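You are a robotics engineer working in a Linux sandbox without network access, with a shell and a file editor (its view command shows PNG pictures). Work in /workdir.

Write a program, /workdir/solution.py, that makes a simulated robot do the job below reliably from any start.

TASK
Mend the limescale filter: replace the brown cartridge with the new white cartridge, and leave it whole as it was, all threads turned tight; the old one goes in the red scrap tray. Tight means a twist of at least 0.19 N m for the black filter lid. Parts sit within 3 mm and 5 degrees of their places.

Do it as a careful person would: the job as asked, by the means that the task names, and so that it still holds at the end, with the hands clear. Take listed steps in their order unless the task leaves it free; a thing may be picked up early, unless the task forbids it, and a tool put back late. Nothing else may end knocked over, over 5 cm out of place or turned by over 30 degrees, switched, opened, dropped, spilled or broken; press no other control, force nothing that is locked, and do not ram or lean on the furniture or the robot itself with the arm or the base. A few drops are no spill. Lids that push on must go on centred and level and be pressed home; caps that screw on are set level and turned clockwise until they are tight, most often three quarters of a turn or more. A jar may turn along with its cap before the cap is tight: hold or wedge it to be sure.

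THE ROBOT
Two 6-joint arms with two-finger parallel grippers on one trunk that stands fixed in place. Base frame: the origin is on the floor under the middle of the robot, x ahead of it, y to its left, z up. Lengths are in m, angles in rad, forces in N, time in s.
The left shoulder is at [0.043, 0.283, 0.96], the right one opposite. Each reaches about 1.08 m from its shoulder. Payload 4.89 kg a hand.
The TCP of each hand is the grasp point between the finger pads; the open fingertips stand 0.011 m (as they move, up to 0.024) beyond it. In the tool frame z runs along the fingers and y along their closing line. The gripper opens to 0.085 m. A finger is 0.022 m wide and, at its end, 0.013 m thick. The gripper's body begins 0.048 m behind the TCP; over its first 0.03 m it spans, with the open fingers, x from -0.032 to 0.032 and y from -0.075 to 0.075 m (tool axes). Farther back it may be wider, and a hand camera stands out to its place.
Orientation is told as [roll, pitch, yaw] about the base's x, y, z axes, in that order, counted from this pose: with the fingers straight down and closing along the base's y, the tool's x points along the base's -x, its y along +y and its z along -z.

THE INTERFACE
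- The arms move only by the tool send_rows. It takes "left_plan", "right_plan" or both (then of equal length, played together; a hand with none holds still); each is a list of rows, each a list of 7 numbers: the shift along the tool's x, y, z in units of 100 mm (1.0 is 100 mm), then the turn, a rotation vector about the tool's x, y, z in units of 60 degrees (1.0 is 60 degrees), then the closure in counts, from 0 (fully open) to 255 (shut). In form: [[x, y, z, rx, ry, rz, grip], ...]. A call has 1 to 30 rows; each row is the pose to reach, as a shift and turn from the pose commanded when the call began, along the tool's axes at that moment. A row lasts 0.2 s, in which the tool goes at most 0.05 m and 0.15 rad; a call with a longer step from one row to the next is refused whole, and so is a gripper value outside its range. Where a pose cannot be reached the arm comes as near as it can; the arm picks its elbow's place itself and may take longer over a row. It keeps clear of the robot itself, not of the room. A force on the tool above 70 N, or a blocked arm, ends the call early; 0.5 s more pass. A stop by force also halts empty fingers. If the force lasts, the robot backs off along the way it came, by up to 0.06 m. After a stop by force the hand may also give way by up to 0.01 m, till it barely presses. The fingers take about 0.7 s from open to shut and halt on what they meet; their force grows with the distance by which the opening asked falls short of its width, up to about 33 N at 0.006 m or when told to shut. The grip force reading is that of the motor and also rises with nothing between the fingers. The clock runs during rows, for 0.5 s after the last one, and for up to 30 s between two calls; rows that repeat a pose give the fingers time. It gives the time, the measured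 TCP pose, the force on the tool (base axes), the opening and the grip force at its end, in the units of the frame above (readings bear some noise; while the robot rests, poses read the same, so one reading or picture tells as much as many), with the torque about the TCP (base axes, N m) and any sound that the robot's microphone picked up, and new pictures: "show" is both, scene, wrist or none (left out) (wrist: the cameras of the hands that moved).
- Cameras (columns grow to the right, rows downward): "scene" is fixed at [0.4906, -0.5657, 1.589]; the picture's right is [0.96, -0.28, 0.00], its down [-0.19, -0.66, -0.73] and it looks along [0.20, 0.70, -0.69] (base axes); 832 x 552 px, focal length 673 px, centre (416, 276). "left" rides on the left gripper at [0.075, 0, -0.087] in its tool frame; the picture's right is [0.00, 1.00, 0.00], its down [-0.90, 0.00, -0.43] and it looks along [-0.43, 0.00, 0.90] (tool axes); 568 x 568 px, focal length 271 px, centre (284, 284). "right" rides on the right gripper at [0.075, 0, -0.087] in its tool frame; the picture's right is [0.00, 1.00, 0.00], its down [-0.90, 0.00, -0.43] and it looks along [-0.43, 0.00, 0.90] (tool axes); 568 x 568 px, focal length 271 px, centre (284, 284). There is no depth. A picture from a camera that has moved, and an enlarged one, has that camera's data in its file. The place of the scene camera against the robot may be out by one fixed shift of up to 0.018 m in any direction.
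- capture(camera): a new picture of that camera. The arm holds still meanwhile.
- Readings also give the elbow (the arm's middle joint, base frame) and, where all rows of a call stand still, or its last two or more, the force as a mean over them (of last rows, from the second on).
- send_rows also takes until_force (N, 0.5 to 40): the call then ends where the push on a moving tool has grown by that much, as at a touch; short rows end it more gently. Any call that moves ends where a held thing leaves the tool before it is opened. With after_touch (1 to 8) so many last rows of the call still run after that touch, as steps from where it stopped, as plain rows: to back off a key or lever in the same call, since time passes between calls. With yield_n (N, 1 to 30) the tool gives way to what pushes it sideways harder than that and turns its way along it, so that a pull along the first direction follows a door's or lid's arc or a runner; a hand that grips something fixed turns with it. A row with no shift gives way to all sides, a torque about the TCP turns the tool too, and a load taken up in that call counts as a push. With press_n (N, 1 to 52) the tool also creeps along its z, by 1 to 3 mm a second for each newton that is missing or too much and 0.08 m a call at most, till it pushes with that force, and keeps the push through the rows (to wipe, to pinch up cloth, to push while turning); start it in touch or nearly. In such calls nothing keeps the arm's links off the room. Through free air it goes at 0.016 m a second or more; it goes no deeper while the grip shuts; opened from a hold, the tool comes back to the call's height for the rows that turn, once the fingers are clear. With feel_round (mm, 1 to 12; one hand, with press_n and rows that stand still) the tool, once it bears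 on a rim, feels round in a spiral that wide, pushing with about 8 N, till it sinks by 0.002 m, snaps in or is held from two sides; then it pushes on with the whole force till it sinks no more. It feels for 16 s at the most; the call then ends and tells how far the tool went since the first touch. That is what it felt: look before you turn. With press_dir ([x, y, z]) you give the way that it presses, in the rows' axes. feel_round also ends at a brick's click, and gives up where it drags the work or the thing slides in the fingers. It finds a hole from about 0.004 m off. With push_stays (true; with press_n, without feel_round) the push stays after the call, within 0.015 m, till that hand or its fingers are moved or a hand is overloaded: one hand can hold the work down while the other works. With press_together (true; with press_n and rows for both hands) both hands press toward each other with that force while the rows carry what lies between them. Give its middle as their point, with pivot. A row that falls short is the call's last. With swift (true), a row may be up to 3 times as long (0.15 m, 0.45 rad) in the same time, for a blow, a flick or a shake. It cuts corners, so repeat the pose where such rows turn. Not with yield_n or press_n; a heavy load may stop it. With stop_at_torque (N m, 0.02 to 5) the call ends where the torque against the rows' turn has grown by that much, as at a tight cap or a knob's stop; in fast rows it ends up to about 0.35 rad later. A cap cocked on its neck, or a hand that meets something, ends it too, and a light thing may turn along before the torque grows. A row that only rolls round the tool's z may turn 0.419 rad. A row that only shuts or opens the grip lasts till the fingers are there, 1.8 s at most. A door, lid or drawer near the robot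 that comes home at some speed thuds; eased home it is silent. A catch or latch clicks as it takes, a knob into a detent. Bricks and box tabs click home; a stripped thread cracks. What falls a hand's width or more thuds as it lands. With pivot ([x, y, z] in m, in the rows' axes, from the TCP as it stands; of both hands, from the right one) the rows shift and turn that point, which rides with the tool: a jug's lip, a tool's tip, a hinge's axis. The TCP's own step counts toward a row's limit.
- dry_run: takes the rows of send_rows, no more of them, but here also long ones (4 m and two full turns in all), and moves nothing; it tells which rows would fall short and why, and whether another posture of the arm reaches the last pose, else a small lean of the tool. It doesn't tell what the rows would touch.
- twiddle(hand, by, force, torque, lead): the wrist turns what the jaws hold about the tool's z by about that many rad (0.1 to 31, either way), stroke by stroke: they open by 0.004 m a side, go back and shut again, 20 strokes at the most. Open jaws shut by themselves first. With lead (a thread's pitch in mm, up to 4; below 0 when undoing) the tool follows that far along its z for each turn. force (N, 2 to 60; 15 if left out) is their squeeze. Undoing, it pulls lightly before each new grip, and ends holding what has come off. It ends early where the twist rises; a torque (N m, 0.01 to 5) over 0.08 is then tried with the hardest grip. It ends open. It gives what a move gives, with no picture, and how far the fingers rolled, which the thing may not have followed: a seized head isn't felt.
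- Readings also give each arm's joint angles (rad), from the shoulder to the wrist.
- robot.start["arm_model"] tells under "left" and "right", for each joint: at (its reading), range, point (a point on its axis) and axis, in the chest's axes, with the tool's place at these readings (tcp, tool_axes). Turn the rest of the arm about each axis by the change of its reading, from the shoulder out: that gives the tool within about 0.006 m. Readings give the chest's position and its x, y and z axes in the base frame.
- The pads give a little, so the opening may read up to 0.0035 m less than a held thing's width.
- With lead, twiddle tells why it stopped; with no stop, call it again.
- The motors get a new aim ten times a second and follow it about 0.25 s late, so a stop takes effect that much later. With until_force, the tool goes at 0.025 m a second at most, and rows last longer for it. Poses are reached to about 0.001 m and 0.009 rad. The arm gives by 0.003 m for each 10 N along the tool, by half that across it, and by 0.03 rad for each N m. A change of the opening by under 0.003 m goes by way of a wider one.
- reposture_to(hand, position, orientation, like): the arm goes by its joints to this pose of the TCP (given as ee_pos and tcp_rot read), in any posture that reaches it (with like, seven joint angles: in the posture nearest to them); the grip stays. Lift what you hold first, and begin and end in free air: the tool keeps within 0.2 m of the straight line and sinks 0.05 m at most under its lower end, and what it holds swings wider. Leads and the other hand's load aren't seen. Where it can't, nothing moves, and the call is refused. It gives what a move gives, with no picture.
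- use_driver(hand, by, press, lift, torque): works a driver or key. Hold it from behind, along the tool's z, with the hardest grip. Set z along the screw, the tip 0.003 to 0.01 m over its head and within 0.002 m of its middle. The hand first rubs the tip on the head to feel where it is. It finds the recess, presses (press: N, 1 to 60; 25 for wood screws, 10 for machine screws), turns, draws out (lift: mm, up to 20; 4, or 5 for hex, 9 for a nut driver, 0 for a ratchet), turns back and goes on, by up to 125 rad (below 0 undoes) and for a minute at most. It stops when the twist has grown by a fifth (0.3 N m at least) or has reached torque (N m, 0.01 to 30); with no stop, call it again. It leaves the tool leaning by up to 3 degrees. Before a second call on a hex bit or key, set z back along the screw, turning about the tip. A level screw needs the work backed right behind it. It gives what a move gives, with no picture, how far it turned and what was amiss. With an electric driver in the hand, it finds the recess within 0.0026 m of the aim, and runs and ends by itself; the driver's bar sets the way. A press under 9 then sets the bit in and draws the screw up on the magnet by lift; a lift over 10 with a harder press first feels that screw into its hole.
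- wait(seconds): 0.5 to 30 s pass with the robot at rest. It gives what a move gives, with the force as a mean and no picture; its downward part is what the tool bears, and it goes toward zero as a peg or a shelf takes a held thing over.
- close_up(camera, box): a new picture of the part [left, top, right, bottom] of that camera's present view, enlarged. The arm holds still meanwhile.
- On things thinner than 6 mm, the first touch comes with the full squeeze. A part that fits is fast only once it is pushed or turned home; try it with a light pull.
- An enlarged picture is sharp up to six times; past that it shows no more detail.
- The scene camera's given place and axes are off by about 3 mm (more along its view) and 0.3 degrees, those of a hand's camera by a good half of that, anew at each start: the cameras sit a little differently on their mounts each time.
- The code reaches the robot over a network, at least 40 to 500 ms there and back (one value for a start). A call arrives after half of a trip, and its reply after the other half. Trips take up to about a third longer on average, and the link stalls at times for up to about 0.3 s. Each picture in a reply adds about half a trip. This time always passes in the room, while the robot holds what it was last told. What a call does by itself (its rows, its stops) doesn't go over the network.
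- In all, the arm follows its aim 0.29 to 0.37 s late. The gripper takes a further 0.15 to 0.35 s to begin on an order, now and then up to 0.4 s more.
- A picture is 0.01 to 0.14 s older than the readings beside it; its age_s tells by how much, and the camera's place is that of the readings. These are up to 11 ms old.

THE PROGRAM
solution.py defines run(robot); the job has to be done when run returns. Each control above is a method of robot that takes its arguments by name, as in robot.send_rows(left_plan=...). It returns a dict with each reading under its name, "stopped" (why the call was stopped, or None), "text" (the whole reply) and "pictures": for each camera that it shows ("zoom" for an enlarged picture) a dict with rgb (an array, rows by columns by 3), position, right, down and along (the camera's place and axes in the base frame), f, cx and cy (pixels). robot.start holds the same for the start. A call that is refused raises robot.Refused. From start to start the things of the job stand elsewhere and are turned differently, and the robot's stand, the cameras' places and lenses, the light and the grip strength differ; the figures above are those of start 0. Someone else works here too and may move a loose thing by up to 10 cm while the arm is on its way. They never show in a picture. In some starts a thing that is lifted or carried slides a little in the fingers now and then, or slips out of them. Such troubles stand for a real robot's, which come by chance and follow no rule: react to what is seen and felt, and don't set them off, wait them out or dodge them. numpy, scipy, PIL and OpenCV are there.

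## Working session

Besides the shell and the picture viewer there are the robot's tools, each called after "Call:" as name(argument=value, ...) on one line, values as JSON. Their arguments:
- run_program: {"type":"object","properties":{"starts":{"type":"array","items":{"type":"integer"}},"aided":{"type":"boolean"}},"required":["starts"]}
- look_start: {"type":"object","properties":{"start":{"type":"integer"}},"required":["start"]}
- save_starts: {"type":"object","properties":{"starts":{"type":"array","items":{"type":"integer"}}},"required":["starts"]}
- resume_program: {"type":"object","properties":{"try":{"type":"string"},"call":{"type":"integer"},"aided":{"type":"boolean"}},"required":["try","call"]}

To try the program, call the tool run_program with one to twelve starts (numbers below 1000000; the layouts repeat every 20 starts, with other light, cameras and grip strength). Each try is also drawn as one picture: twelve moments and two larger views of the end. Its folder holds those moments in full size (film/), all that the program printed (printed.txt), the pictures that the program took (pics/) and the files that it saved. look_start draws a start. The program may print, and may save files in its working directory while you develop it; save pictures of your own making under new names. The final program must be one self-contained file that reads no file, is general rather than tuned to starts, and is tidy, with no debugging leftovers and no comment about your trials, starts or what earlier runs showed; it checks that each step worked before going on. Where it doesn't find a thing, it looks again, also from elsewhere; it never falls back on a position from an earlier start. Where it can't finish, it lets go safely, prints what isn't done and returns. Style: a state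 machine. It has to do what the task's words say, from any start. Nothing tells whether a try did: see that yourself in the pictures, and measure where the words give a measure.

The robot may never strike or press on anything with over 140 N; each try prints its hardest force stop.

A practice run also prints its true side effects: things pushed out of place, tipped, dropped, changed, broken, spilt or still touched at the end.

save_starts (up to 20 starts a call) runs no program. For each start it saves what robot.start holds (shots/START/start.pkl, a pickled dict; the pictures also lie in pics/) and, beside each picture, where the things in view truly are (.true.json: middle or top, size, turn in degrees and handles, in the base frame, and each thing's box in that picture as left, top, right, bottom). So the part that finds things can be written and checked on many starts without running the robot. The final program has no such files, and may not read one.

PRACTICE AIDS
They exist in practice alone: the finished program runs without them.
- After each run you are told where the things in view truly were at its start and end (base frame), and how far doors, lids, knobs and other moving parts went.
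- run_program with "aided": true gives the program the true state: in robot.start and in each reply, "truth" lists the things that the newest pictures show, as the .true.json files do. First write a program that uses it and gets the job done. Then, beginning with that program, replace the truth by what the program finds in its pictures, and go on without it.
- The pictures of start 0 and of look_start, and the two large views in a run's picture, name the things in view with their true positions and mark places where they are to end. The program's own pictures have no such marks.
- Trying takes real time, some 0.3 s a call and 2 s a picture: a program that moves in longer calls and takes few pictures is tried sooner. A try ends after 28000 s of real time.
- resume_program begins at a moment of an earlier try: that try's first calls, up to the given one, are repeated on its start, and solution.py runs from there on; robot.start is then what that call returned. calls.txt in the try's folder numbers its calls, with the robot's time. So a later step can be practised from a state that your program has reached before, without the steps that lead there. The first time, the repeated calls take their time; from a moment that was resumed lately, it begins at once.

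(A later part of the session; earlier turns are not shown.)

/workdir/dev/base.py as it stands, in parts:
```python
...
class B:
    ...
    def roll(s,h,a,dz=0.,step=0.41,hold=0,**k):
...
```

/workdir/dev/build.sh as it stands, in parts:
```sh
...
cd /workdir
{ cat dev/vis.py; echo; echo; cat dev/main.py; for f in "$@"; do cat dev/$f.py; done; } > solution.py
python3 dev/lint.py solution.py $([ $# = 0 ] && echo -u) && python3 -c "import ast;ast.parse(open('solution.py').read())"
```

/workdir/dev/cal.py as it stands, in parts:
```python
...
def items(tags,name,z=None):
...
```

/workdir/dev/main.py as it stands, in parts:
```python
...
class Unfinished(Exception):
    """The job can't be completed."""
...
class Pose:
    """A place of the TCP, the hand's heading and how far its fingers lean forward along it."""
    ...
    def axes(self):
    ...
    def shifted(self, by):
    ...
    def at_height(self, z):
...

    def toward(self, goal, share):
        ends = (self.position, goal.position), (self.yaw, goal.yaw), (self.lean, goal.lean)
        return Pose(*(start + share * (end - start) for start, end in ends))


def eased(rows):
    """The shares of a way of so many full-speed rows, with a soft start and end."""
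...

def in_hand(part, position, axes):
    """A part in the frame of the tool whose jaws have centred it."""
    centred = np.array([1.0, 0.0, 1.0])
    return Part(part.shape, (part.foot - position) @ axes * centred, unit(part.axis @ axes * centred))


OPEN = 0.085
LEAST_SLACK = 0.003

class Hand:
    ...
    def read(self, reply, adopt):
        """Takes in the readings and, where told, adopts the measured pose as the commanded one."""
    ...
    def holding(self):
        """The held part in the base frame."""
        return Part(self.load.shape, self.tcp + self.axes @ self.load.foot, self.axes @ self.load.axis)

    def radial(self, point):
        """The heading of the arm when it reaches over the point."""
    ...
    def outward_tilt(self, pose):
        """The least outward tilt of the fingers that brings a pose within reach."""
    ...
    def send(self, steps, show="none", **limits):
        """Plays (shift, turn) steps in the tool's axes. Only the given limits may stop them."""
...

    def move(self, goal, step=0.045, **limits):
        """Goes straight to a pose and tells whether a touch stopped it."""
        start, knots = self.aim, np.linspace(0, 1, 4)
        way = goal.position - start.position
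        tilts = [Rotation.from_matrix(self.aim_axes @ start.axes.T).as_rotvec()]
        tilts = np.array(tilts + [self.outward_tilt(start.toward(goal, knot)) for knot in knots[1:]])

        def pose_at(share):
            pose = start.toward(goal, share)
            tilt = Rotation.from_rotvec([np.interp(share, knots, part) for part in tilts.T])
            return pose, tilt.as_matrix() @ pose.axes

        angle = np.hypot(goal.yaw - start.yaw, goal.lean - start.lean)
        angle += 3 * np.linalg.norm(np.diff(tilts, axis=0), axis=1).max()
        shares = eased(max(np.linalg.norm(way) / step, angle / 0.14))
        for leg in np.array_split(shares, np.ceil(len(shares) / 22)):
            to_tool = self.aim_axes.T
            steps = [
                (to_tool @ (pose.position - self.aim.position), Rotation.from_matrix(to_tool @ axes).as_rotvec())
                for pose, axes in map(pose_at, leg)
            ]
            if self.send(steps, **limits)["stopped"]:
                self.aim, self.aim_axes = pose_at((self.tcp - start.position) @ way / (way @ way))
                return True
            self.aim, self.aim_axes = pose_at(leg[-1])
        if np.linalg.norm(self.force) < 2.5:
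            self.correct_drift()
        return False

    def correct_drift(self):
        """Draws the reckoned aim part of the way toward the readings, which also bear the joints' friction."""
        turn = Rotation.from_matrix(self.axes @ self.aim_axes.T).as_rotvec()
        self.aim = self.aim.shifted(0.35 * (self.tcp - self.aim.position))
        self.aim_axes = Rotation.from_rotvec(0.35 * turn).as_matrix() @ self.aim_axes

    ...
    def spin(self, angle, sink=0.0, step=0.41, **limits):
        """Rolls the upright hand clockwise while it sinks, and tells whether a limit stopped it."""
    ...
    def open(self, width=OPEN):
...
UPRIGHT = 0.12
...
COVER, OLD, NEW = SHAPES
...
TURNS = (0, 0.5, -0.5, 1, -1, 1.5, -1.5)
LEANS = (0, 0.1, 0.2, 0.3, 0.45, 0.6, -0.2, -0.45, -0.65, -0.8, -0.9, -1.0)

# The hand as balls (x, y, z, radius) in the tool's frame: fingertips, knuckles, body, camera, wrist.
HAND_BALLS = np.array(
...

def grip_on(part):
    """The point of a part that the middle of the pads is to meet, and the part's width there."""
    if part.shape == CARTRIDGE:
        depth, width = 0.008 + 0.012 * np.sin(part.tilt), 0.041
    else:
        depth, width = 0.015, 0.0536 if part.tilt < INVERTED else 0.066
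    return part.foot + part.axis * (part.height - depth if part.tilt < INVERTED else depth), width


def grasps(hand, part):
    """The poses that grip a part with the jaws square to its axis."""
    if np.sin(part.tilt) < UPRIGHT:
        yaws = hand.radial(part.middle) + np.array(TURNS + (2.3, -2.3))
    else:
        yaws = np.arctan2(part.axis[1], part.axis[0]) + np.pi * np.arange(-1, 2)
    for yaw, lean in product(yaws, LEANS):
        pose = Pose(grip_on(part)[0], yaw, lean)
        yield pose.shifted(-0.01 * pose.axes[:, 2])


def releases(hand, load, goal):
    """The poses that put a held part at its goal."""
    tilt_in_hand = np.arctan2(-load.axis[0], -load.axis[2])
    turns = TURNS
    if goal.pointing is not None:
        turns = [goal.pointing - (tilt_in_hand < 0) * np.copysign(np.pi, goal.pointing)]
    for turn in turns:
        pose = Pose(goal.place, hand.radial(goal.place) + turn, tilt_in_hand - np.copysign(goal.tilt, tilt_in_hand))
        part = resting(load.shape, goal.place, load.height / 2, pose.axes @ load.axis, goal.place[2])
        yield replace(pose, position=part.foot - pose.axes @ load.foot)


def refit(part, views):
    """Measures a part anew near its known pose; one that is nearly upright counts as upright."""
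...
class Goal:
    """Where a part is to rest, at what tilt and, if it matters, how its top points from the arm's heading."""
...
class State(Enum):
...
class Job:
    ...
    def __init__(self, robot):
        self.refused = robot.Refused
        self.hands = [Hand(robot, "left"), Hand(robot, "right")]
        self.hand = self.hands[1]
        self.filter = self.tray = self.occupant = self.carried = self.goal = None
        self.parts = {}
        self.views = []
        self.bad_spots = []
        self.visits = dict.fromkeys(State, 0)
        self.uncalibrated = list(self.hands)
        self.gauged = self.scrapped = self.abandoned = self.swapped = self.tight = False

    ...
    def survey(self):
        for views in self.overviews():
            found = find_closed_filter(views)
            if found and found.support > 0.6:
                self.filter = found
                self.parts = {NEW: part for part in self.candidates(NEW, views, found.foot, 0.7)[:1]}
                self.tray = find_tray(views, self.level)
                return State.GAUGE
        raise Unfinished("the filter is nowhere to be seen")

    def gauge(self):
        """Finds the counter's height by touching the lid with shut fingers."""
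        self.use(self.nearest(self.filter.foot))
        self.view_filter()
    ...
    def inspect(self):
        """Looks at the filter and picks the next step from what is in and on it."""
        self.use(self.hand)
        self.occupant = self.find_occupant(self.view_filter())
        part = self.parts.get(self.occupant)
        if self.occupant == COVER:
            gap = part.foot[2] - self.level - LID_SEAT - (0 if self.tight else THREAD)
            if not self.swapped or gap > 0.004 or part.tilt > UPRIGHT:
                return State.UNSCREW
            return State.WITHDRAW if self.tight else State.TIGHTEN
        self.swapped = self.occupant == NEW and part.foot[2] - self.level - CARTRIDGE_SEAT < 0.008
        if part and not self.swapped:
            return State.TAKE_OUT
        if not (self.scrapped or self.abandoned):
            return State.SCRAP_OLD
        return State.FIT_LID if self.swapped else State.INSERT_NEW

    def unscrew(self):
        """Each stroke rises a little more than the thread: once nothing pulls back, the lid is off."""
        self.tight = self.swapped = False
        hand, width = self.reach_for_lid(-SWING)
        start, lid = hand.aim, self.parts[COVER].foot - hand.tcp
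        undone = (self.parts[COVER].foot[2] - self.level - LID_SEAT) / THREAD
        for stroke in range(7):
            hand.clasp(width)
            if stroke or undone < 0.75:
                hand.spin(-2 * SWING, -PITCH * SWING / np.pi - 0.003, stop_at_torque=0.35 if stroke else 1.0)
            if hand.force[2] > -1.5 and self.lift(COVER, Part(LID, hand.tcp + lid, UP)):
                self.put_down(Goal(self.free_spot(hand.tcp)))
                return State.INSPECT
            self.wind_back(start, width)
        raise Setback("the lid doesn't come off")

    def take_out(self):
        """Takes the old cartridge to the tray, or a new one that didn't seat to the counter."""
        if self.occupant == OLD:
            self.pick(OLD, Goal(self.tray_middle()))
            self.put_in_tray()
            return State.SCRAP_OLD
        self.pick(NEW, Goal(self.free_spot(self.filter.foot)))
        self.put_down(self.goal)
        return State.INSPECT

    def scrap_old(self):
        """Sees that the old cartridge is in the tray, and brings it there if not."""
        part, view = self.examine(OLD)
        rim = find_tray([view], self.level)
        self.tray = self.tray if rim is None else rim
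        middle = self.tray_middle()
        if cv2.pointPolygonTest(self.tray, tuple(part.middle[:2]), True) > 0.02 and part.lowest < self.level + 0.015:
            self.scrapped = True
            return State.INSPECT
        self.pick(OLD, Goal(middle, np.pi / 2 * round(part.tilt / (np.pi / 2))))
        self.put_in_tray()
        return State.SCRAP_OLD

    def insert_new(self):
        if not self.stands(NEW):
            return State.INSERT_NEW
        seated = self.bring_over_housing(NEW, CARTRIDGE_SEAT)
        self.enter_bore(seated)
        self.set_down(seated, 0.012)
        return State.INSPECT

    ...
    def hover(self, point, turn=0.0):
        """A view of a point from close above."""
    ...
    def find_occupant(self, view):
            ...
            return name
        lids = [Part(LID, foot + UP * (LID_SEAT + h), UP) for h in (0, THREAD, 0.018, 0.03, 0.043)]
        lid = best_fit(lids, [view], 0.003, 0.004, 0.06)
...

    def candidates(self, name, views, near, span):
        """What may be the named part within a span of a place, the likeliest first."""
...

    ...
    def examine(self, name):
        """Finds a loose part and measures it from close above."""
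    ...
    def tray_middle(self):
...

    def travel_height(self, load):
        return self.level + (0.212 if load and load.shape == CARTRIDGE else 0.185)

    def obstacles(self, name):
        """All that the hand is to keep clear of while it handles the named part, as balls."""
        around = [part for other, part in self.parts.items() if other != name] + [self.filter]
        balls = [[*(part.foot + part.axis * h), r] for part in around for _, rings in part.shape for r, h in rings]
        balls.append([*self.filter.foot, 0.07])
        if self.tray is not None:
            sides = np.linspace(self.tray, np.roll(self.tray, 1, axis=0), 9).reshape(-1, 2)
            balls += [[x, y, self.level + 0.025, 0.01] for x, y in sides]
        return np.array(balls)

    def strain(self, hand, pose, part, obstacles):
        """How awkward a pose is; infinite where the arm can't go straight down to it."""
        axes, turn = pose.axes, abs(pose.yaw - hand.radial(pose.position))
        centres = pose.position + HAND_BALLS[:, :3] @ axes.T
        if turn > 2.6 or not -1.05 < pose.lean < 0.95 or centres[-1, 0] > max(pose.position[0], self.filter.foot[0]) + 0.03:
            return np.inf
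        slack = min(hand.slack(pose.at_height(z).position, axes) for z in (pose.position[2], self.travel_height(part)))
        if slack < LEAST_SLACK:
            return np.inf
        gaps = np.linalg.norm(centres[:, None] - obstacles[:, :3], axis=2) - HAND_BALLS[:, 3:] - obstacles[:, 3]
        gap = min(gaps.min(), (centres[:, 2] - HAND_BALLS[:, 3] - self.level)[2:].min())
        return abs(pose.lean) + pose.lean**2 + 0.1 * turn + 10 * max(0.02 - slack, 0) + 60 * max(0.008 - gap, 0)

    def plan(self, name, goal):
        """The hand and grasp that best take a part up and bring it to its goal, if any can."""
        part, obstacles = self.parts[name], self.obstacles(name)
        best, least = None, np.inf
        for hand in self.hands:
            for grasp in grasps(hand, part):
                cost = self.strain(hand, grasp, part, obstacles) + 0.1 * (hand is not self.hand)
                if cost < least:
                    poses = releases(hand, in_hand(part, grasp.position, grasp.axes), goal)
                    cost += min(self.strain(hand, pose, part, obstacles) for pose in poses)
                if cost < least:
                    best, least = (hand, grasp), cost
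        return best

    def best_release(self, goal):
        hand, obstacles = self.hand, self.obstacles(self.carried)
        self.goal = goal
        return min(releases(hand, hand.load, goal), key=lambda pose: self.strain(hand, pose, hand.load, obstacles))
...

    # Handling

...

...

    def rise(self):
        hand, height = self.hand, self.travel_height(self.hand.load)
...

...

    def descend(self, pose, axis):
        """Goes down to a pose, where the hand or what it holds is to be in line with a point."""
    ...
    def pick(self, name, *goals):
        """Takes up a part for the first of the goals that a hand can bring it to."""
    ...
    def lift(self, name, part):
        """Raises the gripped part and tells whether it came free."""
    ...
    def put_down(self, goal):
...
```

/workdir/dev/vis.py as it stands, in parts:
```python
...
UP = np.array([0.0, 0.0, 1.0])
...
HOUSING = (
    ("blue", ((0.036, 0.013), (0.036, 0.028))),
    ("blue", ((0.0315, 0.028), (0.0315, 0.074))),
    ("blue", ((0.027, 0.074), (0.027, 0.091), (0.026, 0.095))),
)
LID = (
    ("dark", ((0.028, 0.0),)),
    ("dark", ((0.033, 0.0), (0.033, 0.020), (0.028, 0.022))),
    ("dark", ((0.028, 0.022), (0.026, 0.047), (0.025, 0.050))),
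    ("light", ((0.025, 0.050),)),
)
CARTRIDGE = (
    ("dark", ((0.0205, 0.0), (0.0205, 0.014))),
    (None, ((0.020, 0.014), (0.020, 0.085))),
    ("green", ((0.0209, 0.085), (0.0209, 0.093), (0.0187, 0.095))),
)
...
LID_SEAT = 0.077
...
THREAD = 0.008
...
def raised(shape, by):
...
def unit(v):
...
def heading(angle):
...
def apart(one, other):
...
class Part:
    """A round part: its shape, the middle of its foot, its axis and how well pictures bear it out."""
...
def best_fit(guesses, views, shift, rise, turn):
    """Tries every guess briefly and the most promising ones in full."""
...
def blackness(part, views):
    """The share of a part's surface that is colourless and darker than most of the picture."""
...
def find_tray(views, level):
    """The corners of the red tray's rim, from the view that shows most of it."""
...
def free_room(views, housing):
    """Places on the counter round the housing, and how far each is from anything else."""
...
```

View /workdir/view/a.png

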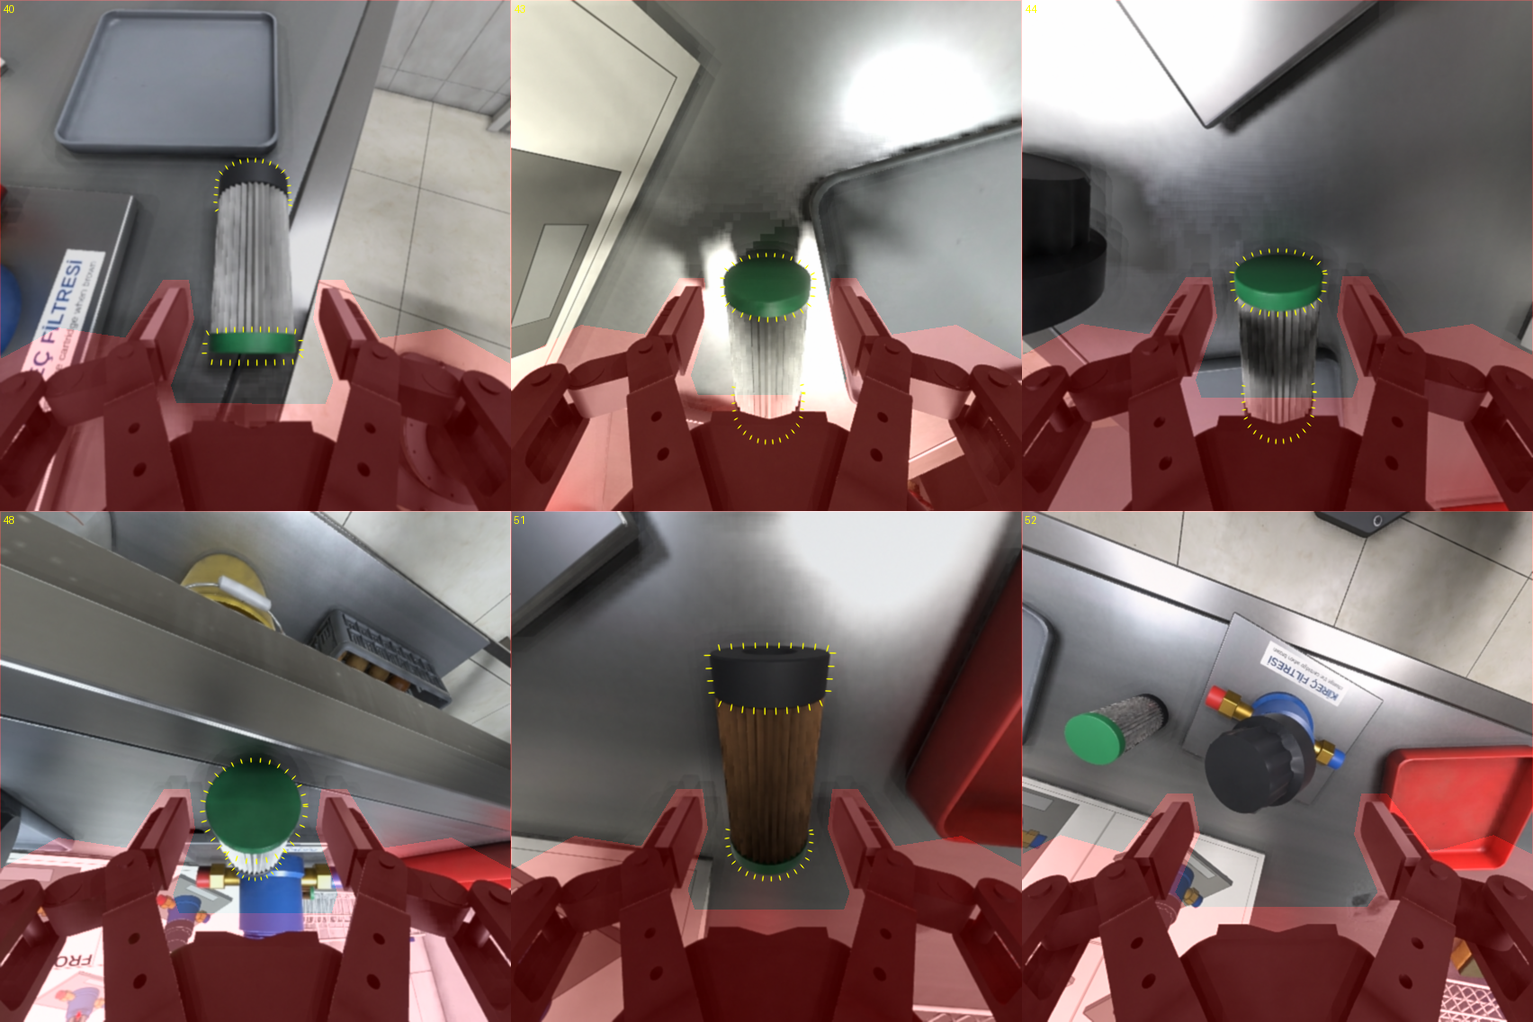

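```bash
cd /workdir; cp dev/main.py dev/main_v3.bak; python3 - <<'E'
p='dev/main.py'; s=open(p).read()
def sub(a,b,n=1):
    global s
    assert s.count(a)==n,(s.count(a),a)
    s=s.replace(a,b)
def block(a,b,new):
    global s
    i=s.index(a); j=s.index(b,i)
    s=s[:i]+new+s[j:]

sub('''    def toward(self, goal, share):''','''    def at_least(self, z):
        return self.at_height(max(z, self.position[2]))

    def toward(self, goal, share):''')
sub('''OPEN = 0.085
''','''def in_room(load, position, axes):
    """A held part in the base frame."""
    return Part(load.shape, position + axes @ load.foot, axes @ load.axis)


OPEN = 0.085
''')
sub('''        """The held part in the base frame."""
        return Part(self.load.shape, self.tcp + self.axes @ self.load.foot, self.axes @ self.load.axis)
''','''        return in_room(self.load, self.tcp, self.axes)
''')
block('    def move(self, goal','    def correct_drift','''    def move(self, goal, step=0.045, lift=lambda pose: pose, **limits):
        """Goes straight to a pose, except where lift raises the way, and tells whether a touch stopped it."""
        start, knots = self.aim, np.linspace(0, 1, 5)
        tilts = [Rotation.from_matrix(self.aim_axes @ start.axes.T).as_rotvec()]
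        tilts = np.array(tilts + [self.outward_tilt(lift(start.toward(goal, knot))) for knot in knots[1:]])

        def pose_at(share):
            pose = lift(start.toward(goal, share)) if share else start
            tilt = Rotation.from_rotvec([np.interp(share, knots, part) for part in tilts.T])
            return pose, tilt.as_matrix() @ pose.axes

        samples = np.linspace(0, 1, 41)
        ways = [between(pose_at(one), pose_at(other)) for one, other in pairwise(samples)]
        rows = np.cumsum([0] + [max(np.linalg.norm(np.linalg.norm(ways, axis=2) / [step, 0.14]) ) for way in []])
        shares = np.interp(eased(rows[-1]) * rows[-1], rows, samples)
        for leg in np.array_split(shares, np.ceil(len(shares) / 26)):
            if self.send([between((self.aim, self.aim_axes), pose_at(share)) for share in leg], **limits)["stopped"]:
                way = goal.position - start.position
                self.aim, self.aim_axes = pose_at((self.tcp - start.position) @ way / (way @ way))
                return True
            self.aim, self.aim_axes = pose_at(leg[-1])
        if np.linalg.norm(self.force) < 2.5:
            self.correct_drift()
        return False

''')
sub('''        rows = np.cumsum([0] + [max(np.linalg.norm(np.linalg.norm(ways, axis=2) / [step, 0.14]) ) for way in []])
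''','''        rows = np.r_[0, np.cumsum(np.max(np.linalg.norm(ways, axis=2) / [step, 0.14], axis=1) + 1e-6)]
''')
sub('''def in_hand(part''','''def between(one, other):
    """The shift and turn from one (pose, axes) to another, in the axes of the first."""
    return (other[0].position - one[0].position) @ one[1], Rotation.from_matrix(one[1].T @ other[1]).as_rotvec()


def in_hand(part''')

block('# The hand as balls','def grip_on','''PLAY = 0.02
HEADROOM = 0.025
VIEW_HEIGHT = 0.185


def discs(part, side):
    """A part as level discs: rows of x, y, radius and the height of the top (side 1) or bottom (side -1)."""
    radius = max(r for _, rings in part.shape for r, _ in rings)
    centres = part.foot + np.outer(np.linspace(0, part.height, 5), part.axis)
    return np.c_[centres[:, :2], np.full(5, radius), centres[:, 2] + side * radius * np.sin(part.tilt)]


def hand_discs(pose, opening):
    """The undersides of the fingertips, knuckles, body, camera and wrist, as level discs."""
    pairs = (opening / 2 + 0.005, 0.006, 0.011), (opening / 2 + 0.02, -0.03, 0.02), (0.045, -0.065, 0.033)
    balls = [[0, side * y, z, radius] for y, z, radius in pairs for side in (-1, 1)]
    balls = np.array(balls + [[0.075, 0, -0.087, 0.035], [0, 0, -0.15, 0.045], [0, 0, -0.24, 0.06]])
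    centres = pose.position + balls[:, :3] @ pose.axes.T
    return np.c_[centres[:, :2], balls[:, 3], centres[:, 2] - balls[:, 3]]


def clearances(moving, obstacles):
    """How far each moving disc is beside each obstacle, and how far above it."""
    return apart(moving[:, None], obstacles) - moving[:, 2:3] - obstacles[:, 2], moving[:, 3:] - obstacles[:, 3]


def lifted_clear(pose, load, obstacles):
    """The pose, raised where needed so that the hand and its load pass over the obstacles."""
    part = in_room(load, pose.position, pose.axes)
    beside, above = clearances(np.vstack([hand_discs(pose, grip_on(part)[1]), discs(part, -1)]), obstacles)
    return pose.shifted(UP * np.max(HEADROOM - above - 1.2 * np.maximum(beside - 0.015, 0), initial=0))


''')
block('def grasps(','def releases(','''def grasps(hand, part):
    """The poses that grip a part with the jaws square to its axis."""
    yaws, shifts = hand.radial(part.middle) + np.array(TURNS + (2.3, -2.3)), [0]
    if np.sin(part.tilt) > UPRIGHT:
        yaws = np.arctan2(part.axis[1], part.axis[0]) + np.pi * np.arange(-1, 2)
    if part.shape == CARTRIDGE and np.sin(part.tilt) > 0.85:
        shifts = [0, 0.025, 0.055]
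    for shift, yaw, lean in product(shifts, yaws, LEANS):
        pose = Pose(grip_on(part)[0] - part.axis * shift, yaw, lean)
        if shift * abs(lean) <= 0.02:
            yield pose.shifted(-0.01 * pose.axes[:, 2])


''')
sub('self.bad_spots = []','self.snags = []')
sub('''            if found and found.support > 0.6:
                self.filter = found
                self.parts = {NEW: part for part in self.candidates(NEW, views, found.foot, 0.7)[:1]}
                self.tray = find_tray(views, self.level)
                return State.GAUGE
        raise Unfinished("the filter is nowhere to be seen")
''','''            if found and found.support > 0.6:
                self.filter = found
                self.parts = {NEW: part for part in self.candidates(NEW, views, found.foot, 0.7)[:1]}
                self.tray = find_tray(views, self.level)
                if self.parts and self.tray is not None:
                    break
        if not self.filter:
            raise Unfinished("the filter is nowhere to be seen")
        return State.GAUGE
''')
sub('''            gap = part.foot[2] - self.level - LID_SEAT - (0 if self.tight else THREAD)
            if not self.swapped or gap > 0.004 or part.tilt > UPRIGHT:
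                return State.UNSCREW
''','''            gap = part.foot[2] - self.level - LID_SEAT
            if gap > THREAD + 0.006 or part.tilt > 2 * UPRIGHT:
                return State.TAKE_OUT
            if not self.swapped or gap > (0.004 if self.tight else THREAD + 0.004) or part.tilt > UPRIGHT:
                return State.UNSCREW
''')
sub('''                self.put_down(Goal(self.free_spot(hand.tcp)))
                return State.INSPECT
''','''                hand.spin(hand.aim.yaw - hand.radial(hand.tcp))
                self.put_down(Goal(self.free_spot(hand.tcp)))
                return State.INSPECT
''')
block('    def take_out(self):','    def insert_new','''    def take_out(self):
        """Takes the old cartridge to the tray, or a part that didn't seat to the counter."""
        old = self.occupant == OLD
        self.pick(self.occupant, Goal(self.tray_middle() if old else self.free_spot(self.filter.foot)))
        self.put_down(self.goal)
        return State.SCRAP_OLD if old else State.INSPECT

    def scrap_old(self):
        """Sees that the old cartridge is in the tray, and brings it there if not."""
        part, view = self.examine(OLD)
        known, self.tray = self.tray, find_tray([view], self.level)
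        if self.tray is None and known is not None:
            self.tray = find_tray([self.hover(np.r_[known.mean(axis=0), self.level])], self.level)
        middle = self.tray_middle()
        if cv2.pointPolygonTest(self.tray, tuple(part.middle[:2]), True) > 0.02 and part.lowest < self.level + 0.015:
            self.scrapped = True
            return State.INSPECT
        self.pick(OLD, Goal(middle, np.pi / 2 * round(part.tilt / (np.pi / 2))))
        self.put_down(self.goal)
        return State.SCRAP_OLD

''')
block('        lids = [Part(LID, foot','    def candidates','''        level = [Part(LID, foot + UP * (LID_SEAT + h), UP) for h in (0, THREAD, 0.018, 0.03, 0.043)]
        askew = [Part(LID, foot + UP * 0.1, unit(UP + 0.6 * heading(turn))) for turn in np.arange(8) * np.pi / 4]
        for guesses, shift, turn in (level, 0.003, 0.06), (askew, 0.006, 0.15):
            lid = best_fit(guesses, [view], shift, 0.004, turn)
            if lid.support * blackness(lid, [view]) > 0.5:
                self.parts[COVER] = refit(lid, [view])
                return COVER
        return None

''')
block('    def travel_height','    # Handling','''    def obstacles(self, name):
        """All that stands in the way of handling the named part, as level discs."""
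        x, y, level = self.filter.foot
        around = [part for other, part in self.parts.items() if other != name] + [replace(self.filter, shape=HOUSING)]
        rows = [discs(part, 1) for part in around] + [[[x, y, 9.0, level], [x, y, 0.07, level + 0.04]]]
        if self.tray is not None:
            sides = np.linspace(self.tray, np.roll(self.tray, 1, axis=0), 12).reshape(-1, 2)
            rows.append([[*place, 0.004, level + 0.035] for place in sides])
        return np.vstack(rows)

    def strain(self, hand, pose, load, obstacles):
        """How awkward a pose is; infinite where the arm can't go straight down to it."""
        turn, body = abs(pose.yaw - hand.radial(pose.position)), hand_discs(pose, grip_on(load)[1] + PLAY)
        if turn > 2.6 or not -1.05 < pose.lean < 0.95 or body[-1, 0] > max(pose.position[0], self.filter.foot[0]) + 0.03:
            return np.inf
        slack = min(hand.slack(end.position, pose.axes) for end in (pose, lifted_clear(pose, load, obstacles)))
        if slack < LEAST_SLACK:
            return np.inf
        gap = np.maximum(*clearances(body, obstacles)).min()
        snagged = sum(apart(pose.position, snag) < 0.012 for snag in self.snags)
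        return abs(pose.lean) + pose.lean**2 + 0.1 * turn + 10 * max(0.02 - slack, 0) + 80 * max(0.006 - gap, 0) + snagged

    def plan(self, name, goal):
        """The hand and grasp that best take a part up and bring it to its goal, if any can."""
        part, obstacles = self.parts[name], self.obstacles(name)
        best, least = None, np.inf
        for hand in self.hands:
            for grasp in grasps(hand, part):
                load = in_hand(part, grasp.position, grasp.axes)
                cost = self.strain(hand, grasp, load, obstacles) + 0.1 * (hand is not self.hand)
                cost += 4 * np.linalg.norm(grasp.position - grip_on(part)[0])
                if cost < least:
                    cost += min(self.strain(hand, pose, load, obstacles) for pose in releases(hand, load, goal))
                if cost < least:
                    best, least = (hand, grasp), cost
        return best

    def best_release(self, goal):
        hand, obstacles = self.hand, self.obstacles(self.carried)
        self.goal = goal
        return min(releases(hand, hand.load, goal), key=lambda pose: self.strain(hand, pose, hand.load, obstacles))

    def free_spot(self, near):
        """The clearest place on the counter near a point and within the working hand's reach."""
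        foot = self.filter.foot
        places, room = free_room(self.views, foot)
        cost = apart(places, near) + 15 * np.maximum(0.055 - room, 0) + (room < 0.036)
        cost += 3 * (places[..., 0] > foot[0] + 0.03) + 9 * (apart(places, self.hand.shoulder) > 0.84)
        avoided = [(foot, 0.14)] + [(part.middle, 0.12) for part in self.parts.values()]
        for place, distance in avoided + [(snag, 0.06) for snag in self.snags]:
            cost += 2 * (apart(places, place) < distance)
        return places.reshape(-1, 3)[np.argmin(cost)]

''')
block('    def rise(self):','    def descend','''    def raised(self, pose):
        """A load is carried just clear of what is under it; the empty hand goes over everything."""
        if self.hand.load:
            return lifted_clear(pose, self.hand.load, self.obstacles(self.carried))
        return pose.at_least(self.level + VIEW_HEIGHT)

    def rise(self):
        top = self.raised(self.hand.aim)
        if top.position[2] > self.hand.aim.position[2] + 0.003:
            self.hand.move(top, 0.025)

    def travel(self, pose):
        """Goes to the place above a pose."""
        self.rise()
        if self.hand.load:
            self.hand.move(pose.at_height(self.hand.aim.position[2] * 0), 0.025, self.raised)
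        else:
            self.hand.move(self.raised(pose))

''')
open(p,'w').write(s)
E
grep -n "def descend" -A140 dev/main.py
```

```text
717:    def descend(self, pose, axis):
718-        """Goes down to a pose, where the hand or what it holds is to be in line with a point."""
719-        if self.hand.feel(pose):
720-            raise Setback("the hand met something on its way down")
721-        self.hand.line_up(axis)
722-
723-    def let_go(self):
724-        hand = self.hand
725-        hand.open(max(hand.opening + 0.028, 0.06))
726-        self.rise()
727-        hand.open()
728-
729-    def reach_for_lid(self, turn):
730-        """Brings the open hand round the lid on the housing, wound up for a stroke."""
731-        hand = self.nearest(self.filter.foot)
732-        if hand is not self.hand:
733-            self.use(hand)
734-            self.view_filter()
735-        lid = self.parts[COVER]
736-        lid.foot[:2] = self.filter.foot[:2]
737-        point, width = grip_on(lid)
738-        grasp = Pose(point + UP * 0.01, hand.radial(point) + turn)
739-        self.travel(grasp)
740-        self.descend(grasp, point)
741-        if fit(lid, [hand.look()], 0.002, 0.001).support < 0.45:
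742-            raise Setback("the filter has moved")
743-        return hand, width
744-
745-    def wind_back(self, start, width):
746-        """Lets go of the lid and turns the hand back for the next stroke."""
747-        hand, height = self.hand, self.hand.tcp[2]
748-        hand.open(width + 0.018)
749-        hand.spin(hand.aim.yaw - start.yaw, hand.aim.position[2] - height)
750-        hand.line_up(self.filter.foot)
751-
752-    def pick(self, name, *goals):
753-        """Takes up a part for the first of the goals that a hand can bring it to."""
754-        for self.goal in goals:
755-            plan = self.plan(name, self.goal)
756-            if plan:
757-                break
758-        else:
759-            raise Unfinished(f"the {name} is out of reach")
760-        (hand, grasp), part = plan, self.parts[name]
761-        width = grip_on(part)[1]
762-        self.use(hand)
763-        self.travel(grasp)
764-        hand.open(width + 0.028)
765-        self.descend(grasp, grasp.position)
766-        visible = part.shape[1:] if name == self.occupant else part.shape
767-        seen = fit(replace(part, shape=visible), [hand.look()], 0.003, 0.001)
768-        if seen.support < 0.45 or apart(seen.foot, part.foot) > 0.006:
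769-            raise Setback(f"the {name} has moved")
770-        hand.clasp(width)
771-        if not self.lift(name, replace(part, foot=(part.foot + seen.foot) / 2)):
772-            raise Setback(f"the {name} is stuck")
773-
774-    def lift(self, name, part):
775-        """Raises the gripped part and tells whether it came free."""
776-        hand = self.hand
777-        self.carried, self.occupant = name, None
778-        hand.load = in_hand(part, hand.tcp, hand.axes)
779-        if hand.move(hand.aim.shifted(UP * 0.03), 0.004, until_force=8):
780-            self.carried = hand.load = None
781-            return False
782-        del self.parts[name]
783-        self.rise()
784-        return True
785-
786-    def set_down(self, pose, leeway):
787-        """Lowers the held part straight down till it bears, and lets go only at about the pose's height."""
788-        hand, height = self.hand, pose.position[2]
789-        touched = hand.feel(hand.aim.at_height(height + 0.02)) or hand.feel(hand.aim.at_height(height - 0.01), 0.0025)
790-        if not touched or hand.tcp[2] - height > leeway:
791-            raise Setback(f"the {self.carried} didn't come to rest where it should")
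792-        self.parts[self.carried] = hand.holding
793-        self.carried = None
794-        self.let_go()
795-
796-    def put_down(self, goal):
797-        pose = self.best_release(goal)
798-        self.travel(pose)
799-        self.bad_spots.append(goal.place)
800-        self.set_down(pose, 0.022)
801-        self.bad_spots.pop()
802-
803-    def put_in_tray(self):
804-        for _ in range(3):
805-            pose = self.best_release(replace(self.goal, place=self.tray_middle()))
806-            self.travel(pose)
807-            self.tray = find_tray([self.hand.look()], self.level)
808-            if self.tray is None:
809-                break
810-            if apart(self.tray_middle(), self.goal.place) < 0.02:
811-                return self.set_down(pose, 0.022)
812-        raise Setback("the red tray has moved")
813-
814-    def stands(self, name):
815-        """Tells whether a part stands upright; if not, takes it one move nearer to that."""
816-        part, _ = self.examine(name)
817-        if part.tilt <= UPRIGHT:
818-            return True
819-        spot, lying = self.free_spot(part.middle), LYING[part.shape]
820-        if part.tilt > INVERTED:
821-            self.pick(name, Goal(spot, lying), Goal(spot, np.pi))
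822-        else:
823-            self.pick(name, Goal(spot), Goal(spot, lying, np.copysign(2.3, spot[1] - self.filter.foot[1])))
824-        self.put_down(self.goal)
825-        return False
826-
827-    def bring_over_housing(self, name, seat):
828-        """Carries a part over the housing, sees how it sits in the fingers and gives the pose that seats it."""
829-        self.pick(name, Goal(self.filter.foot + UP * seat))
830-        hand = self.hand
831-        self.travel(self.best_release(Goal(self.filter.foot + UP * seat)))
832-        view = hand.look()
833-        body = fit(replace(self.filter, shape=HOUSING[:2]), [view], 0.003)
834-        if body.support < 0.22 or apart(body.foot, self.filter.foot) > 0.004:
835-            raise Setback("the filter has moved")
836-        held = fit(replace(hand.holding, shape=HELD_CARTRIDGE if name == NEW else LID), [view], 0.002, 0.004, 0.04, 10)
837-        hand.load = in_hand(replace(held, shape=SHAPES[name]), hand.tcp, hand.axes)
838-        if held.support < 0.3 or held.tilt > 0.2:
839-            raise Setback(f"the {name} sits askew in the fingers")
840-        pose = self.best_release(self.goal)
841-        self.travel(pose)
842-        return pose
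843-
844-    def enter_bore(self, seated):
845-        """Leads the held cartridge's foot past the rim, stepping away from wherever it bears on it."""
846-        hand, mouth = self.hand, self.filter.foot + UP * RIM
847-        at_rim = seated.position[2] + RIM - CARTRIDGE_SEAT
848-        self.descend(seated.at_height(at_rim + 0.007), mouth)
849-        for _ in range(8):
850-            if not hand.feel(hand.aim.at_height(at_rim - 0.014), 0.002):
851-                return
852-            away = unit(mouth - hand.contact(mouth[2]))
853-            hand.move(hand.aim.shifted(UP * 0.007))
854-            hand.move(hand.aim.shifted(away * 0.002))
855-        raise Setback("the cartridge doesn't find the bore")
856-
857-
```

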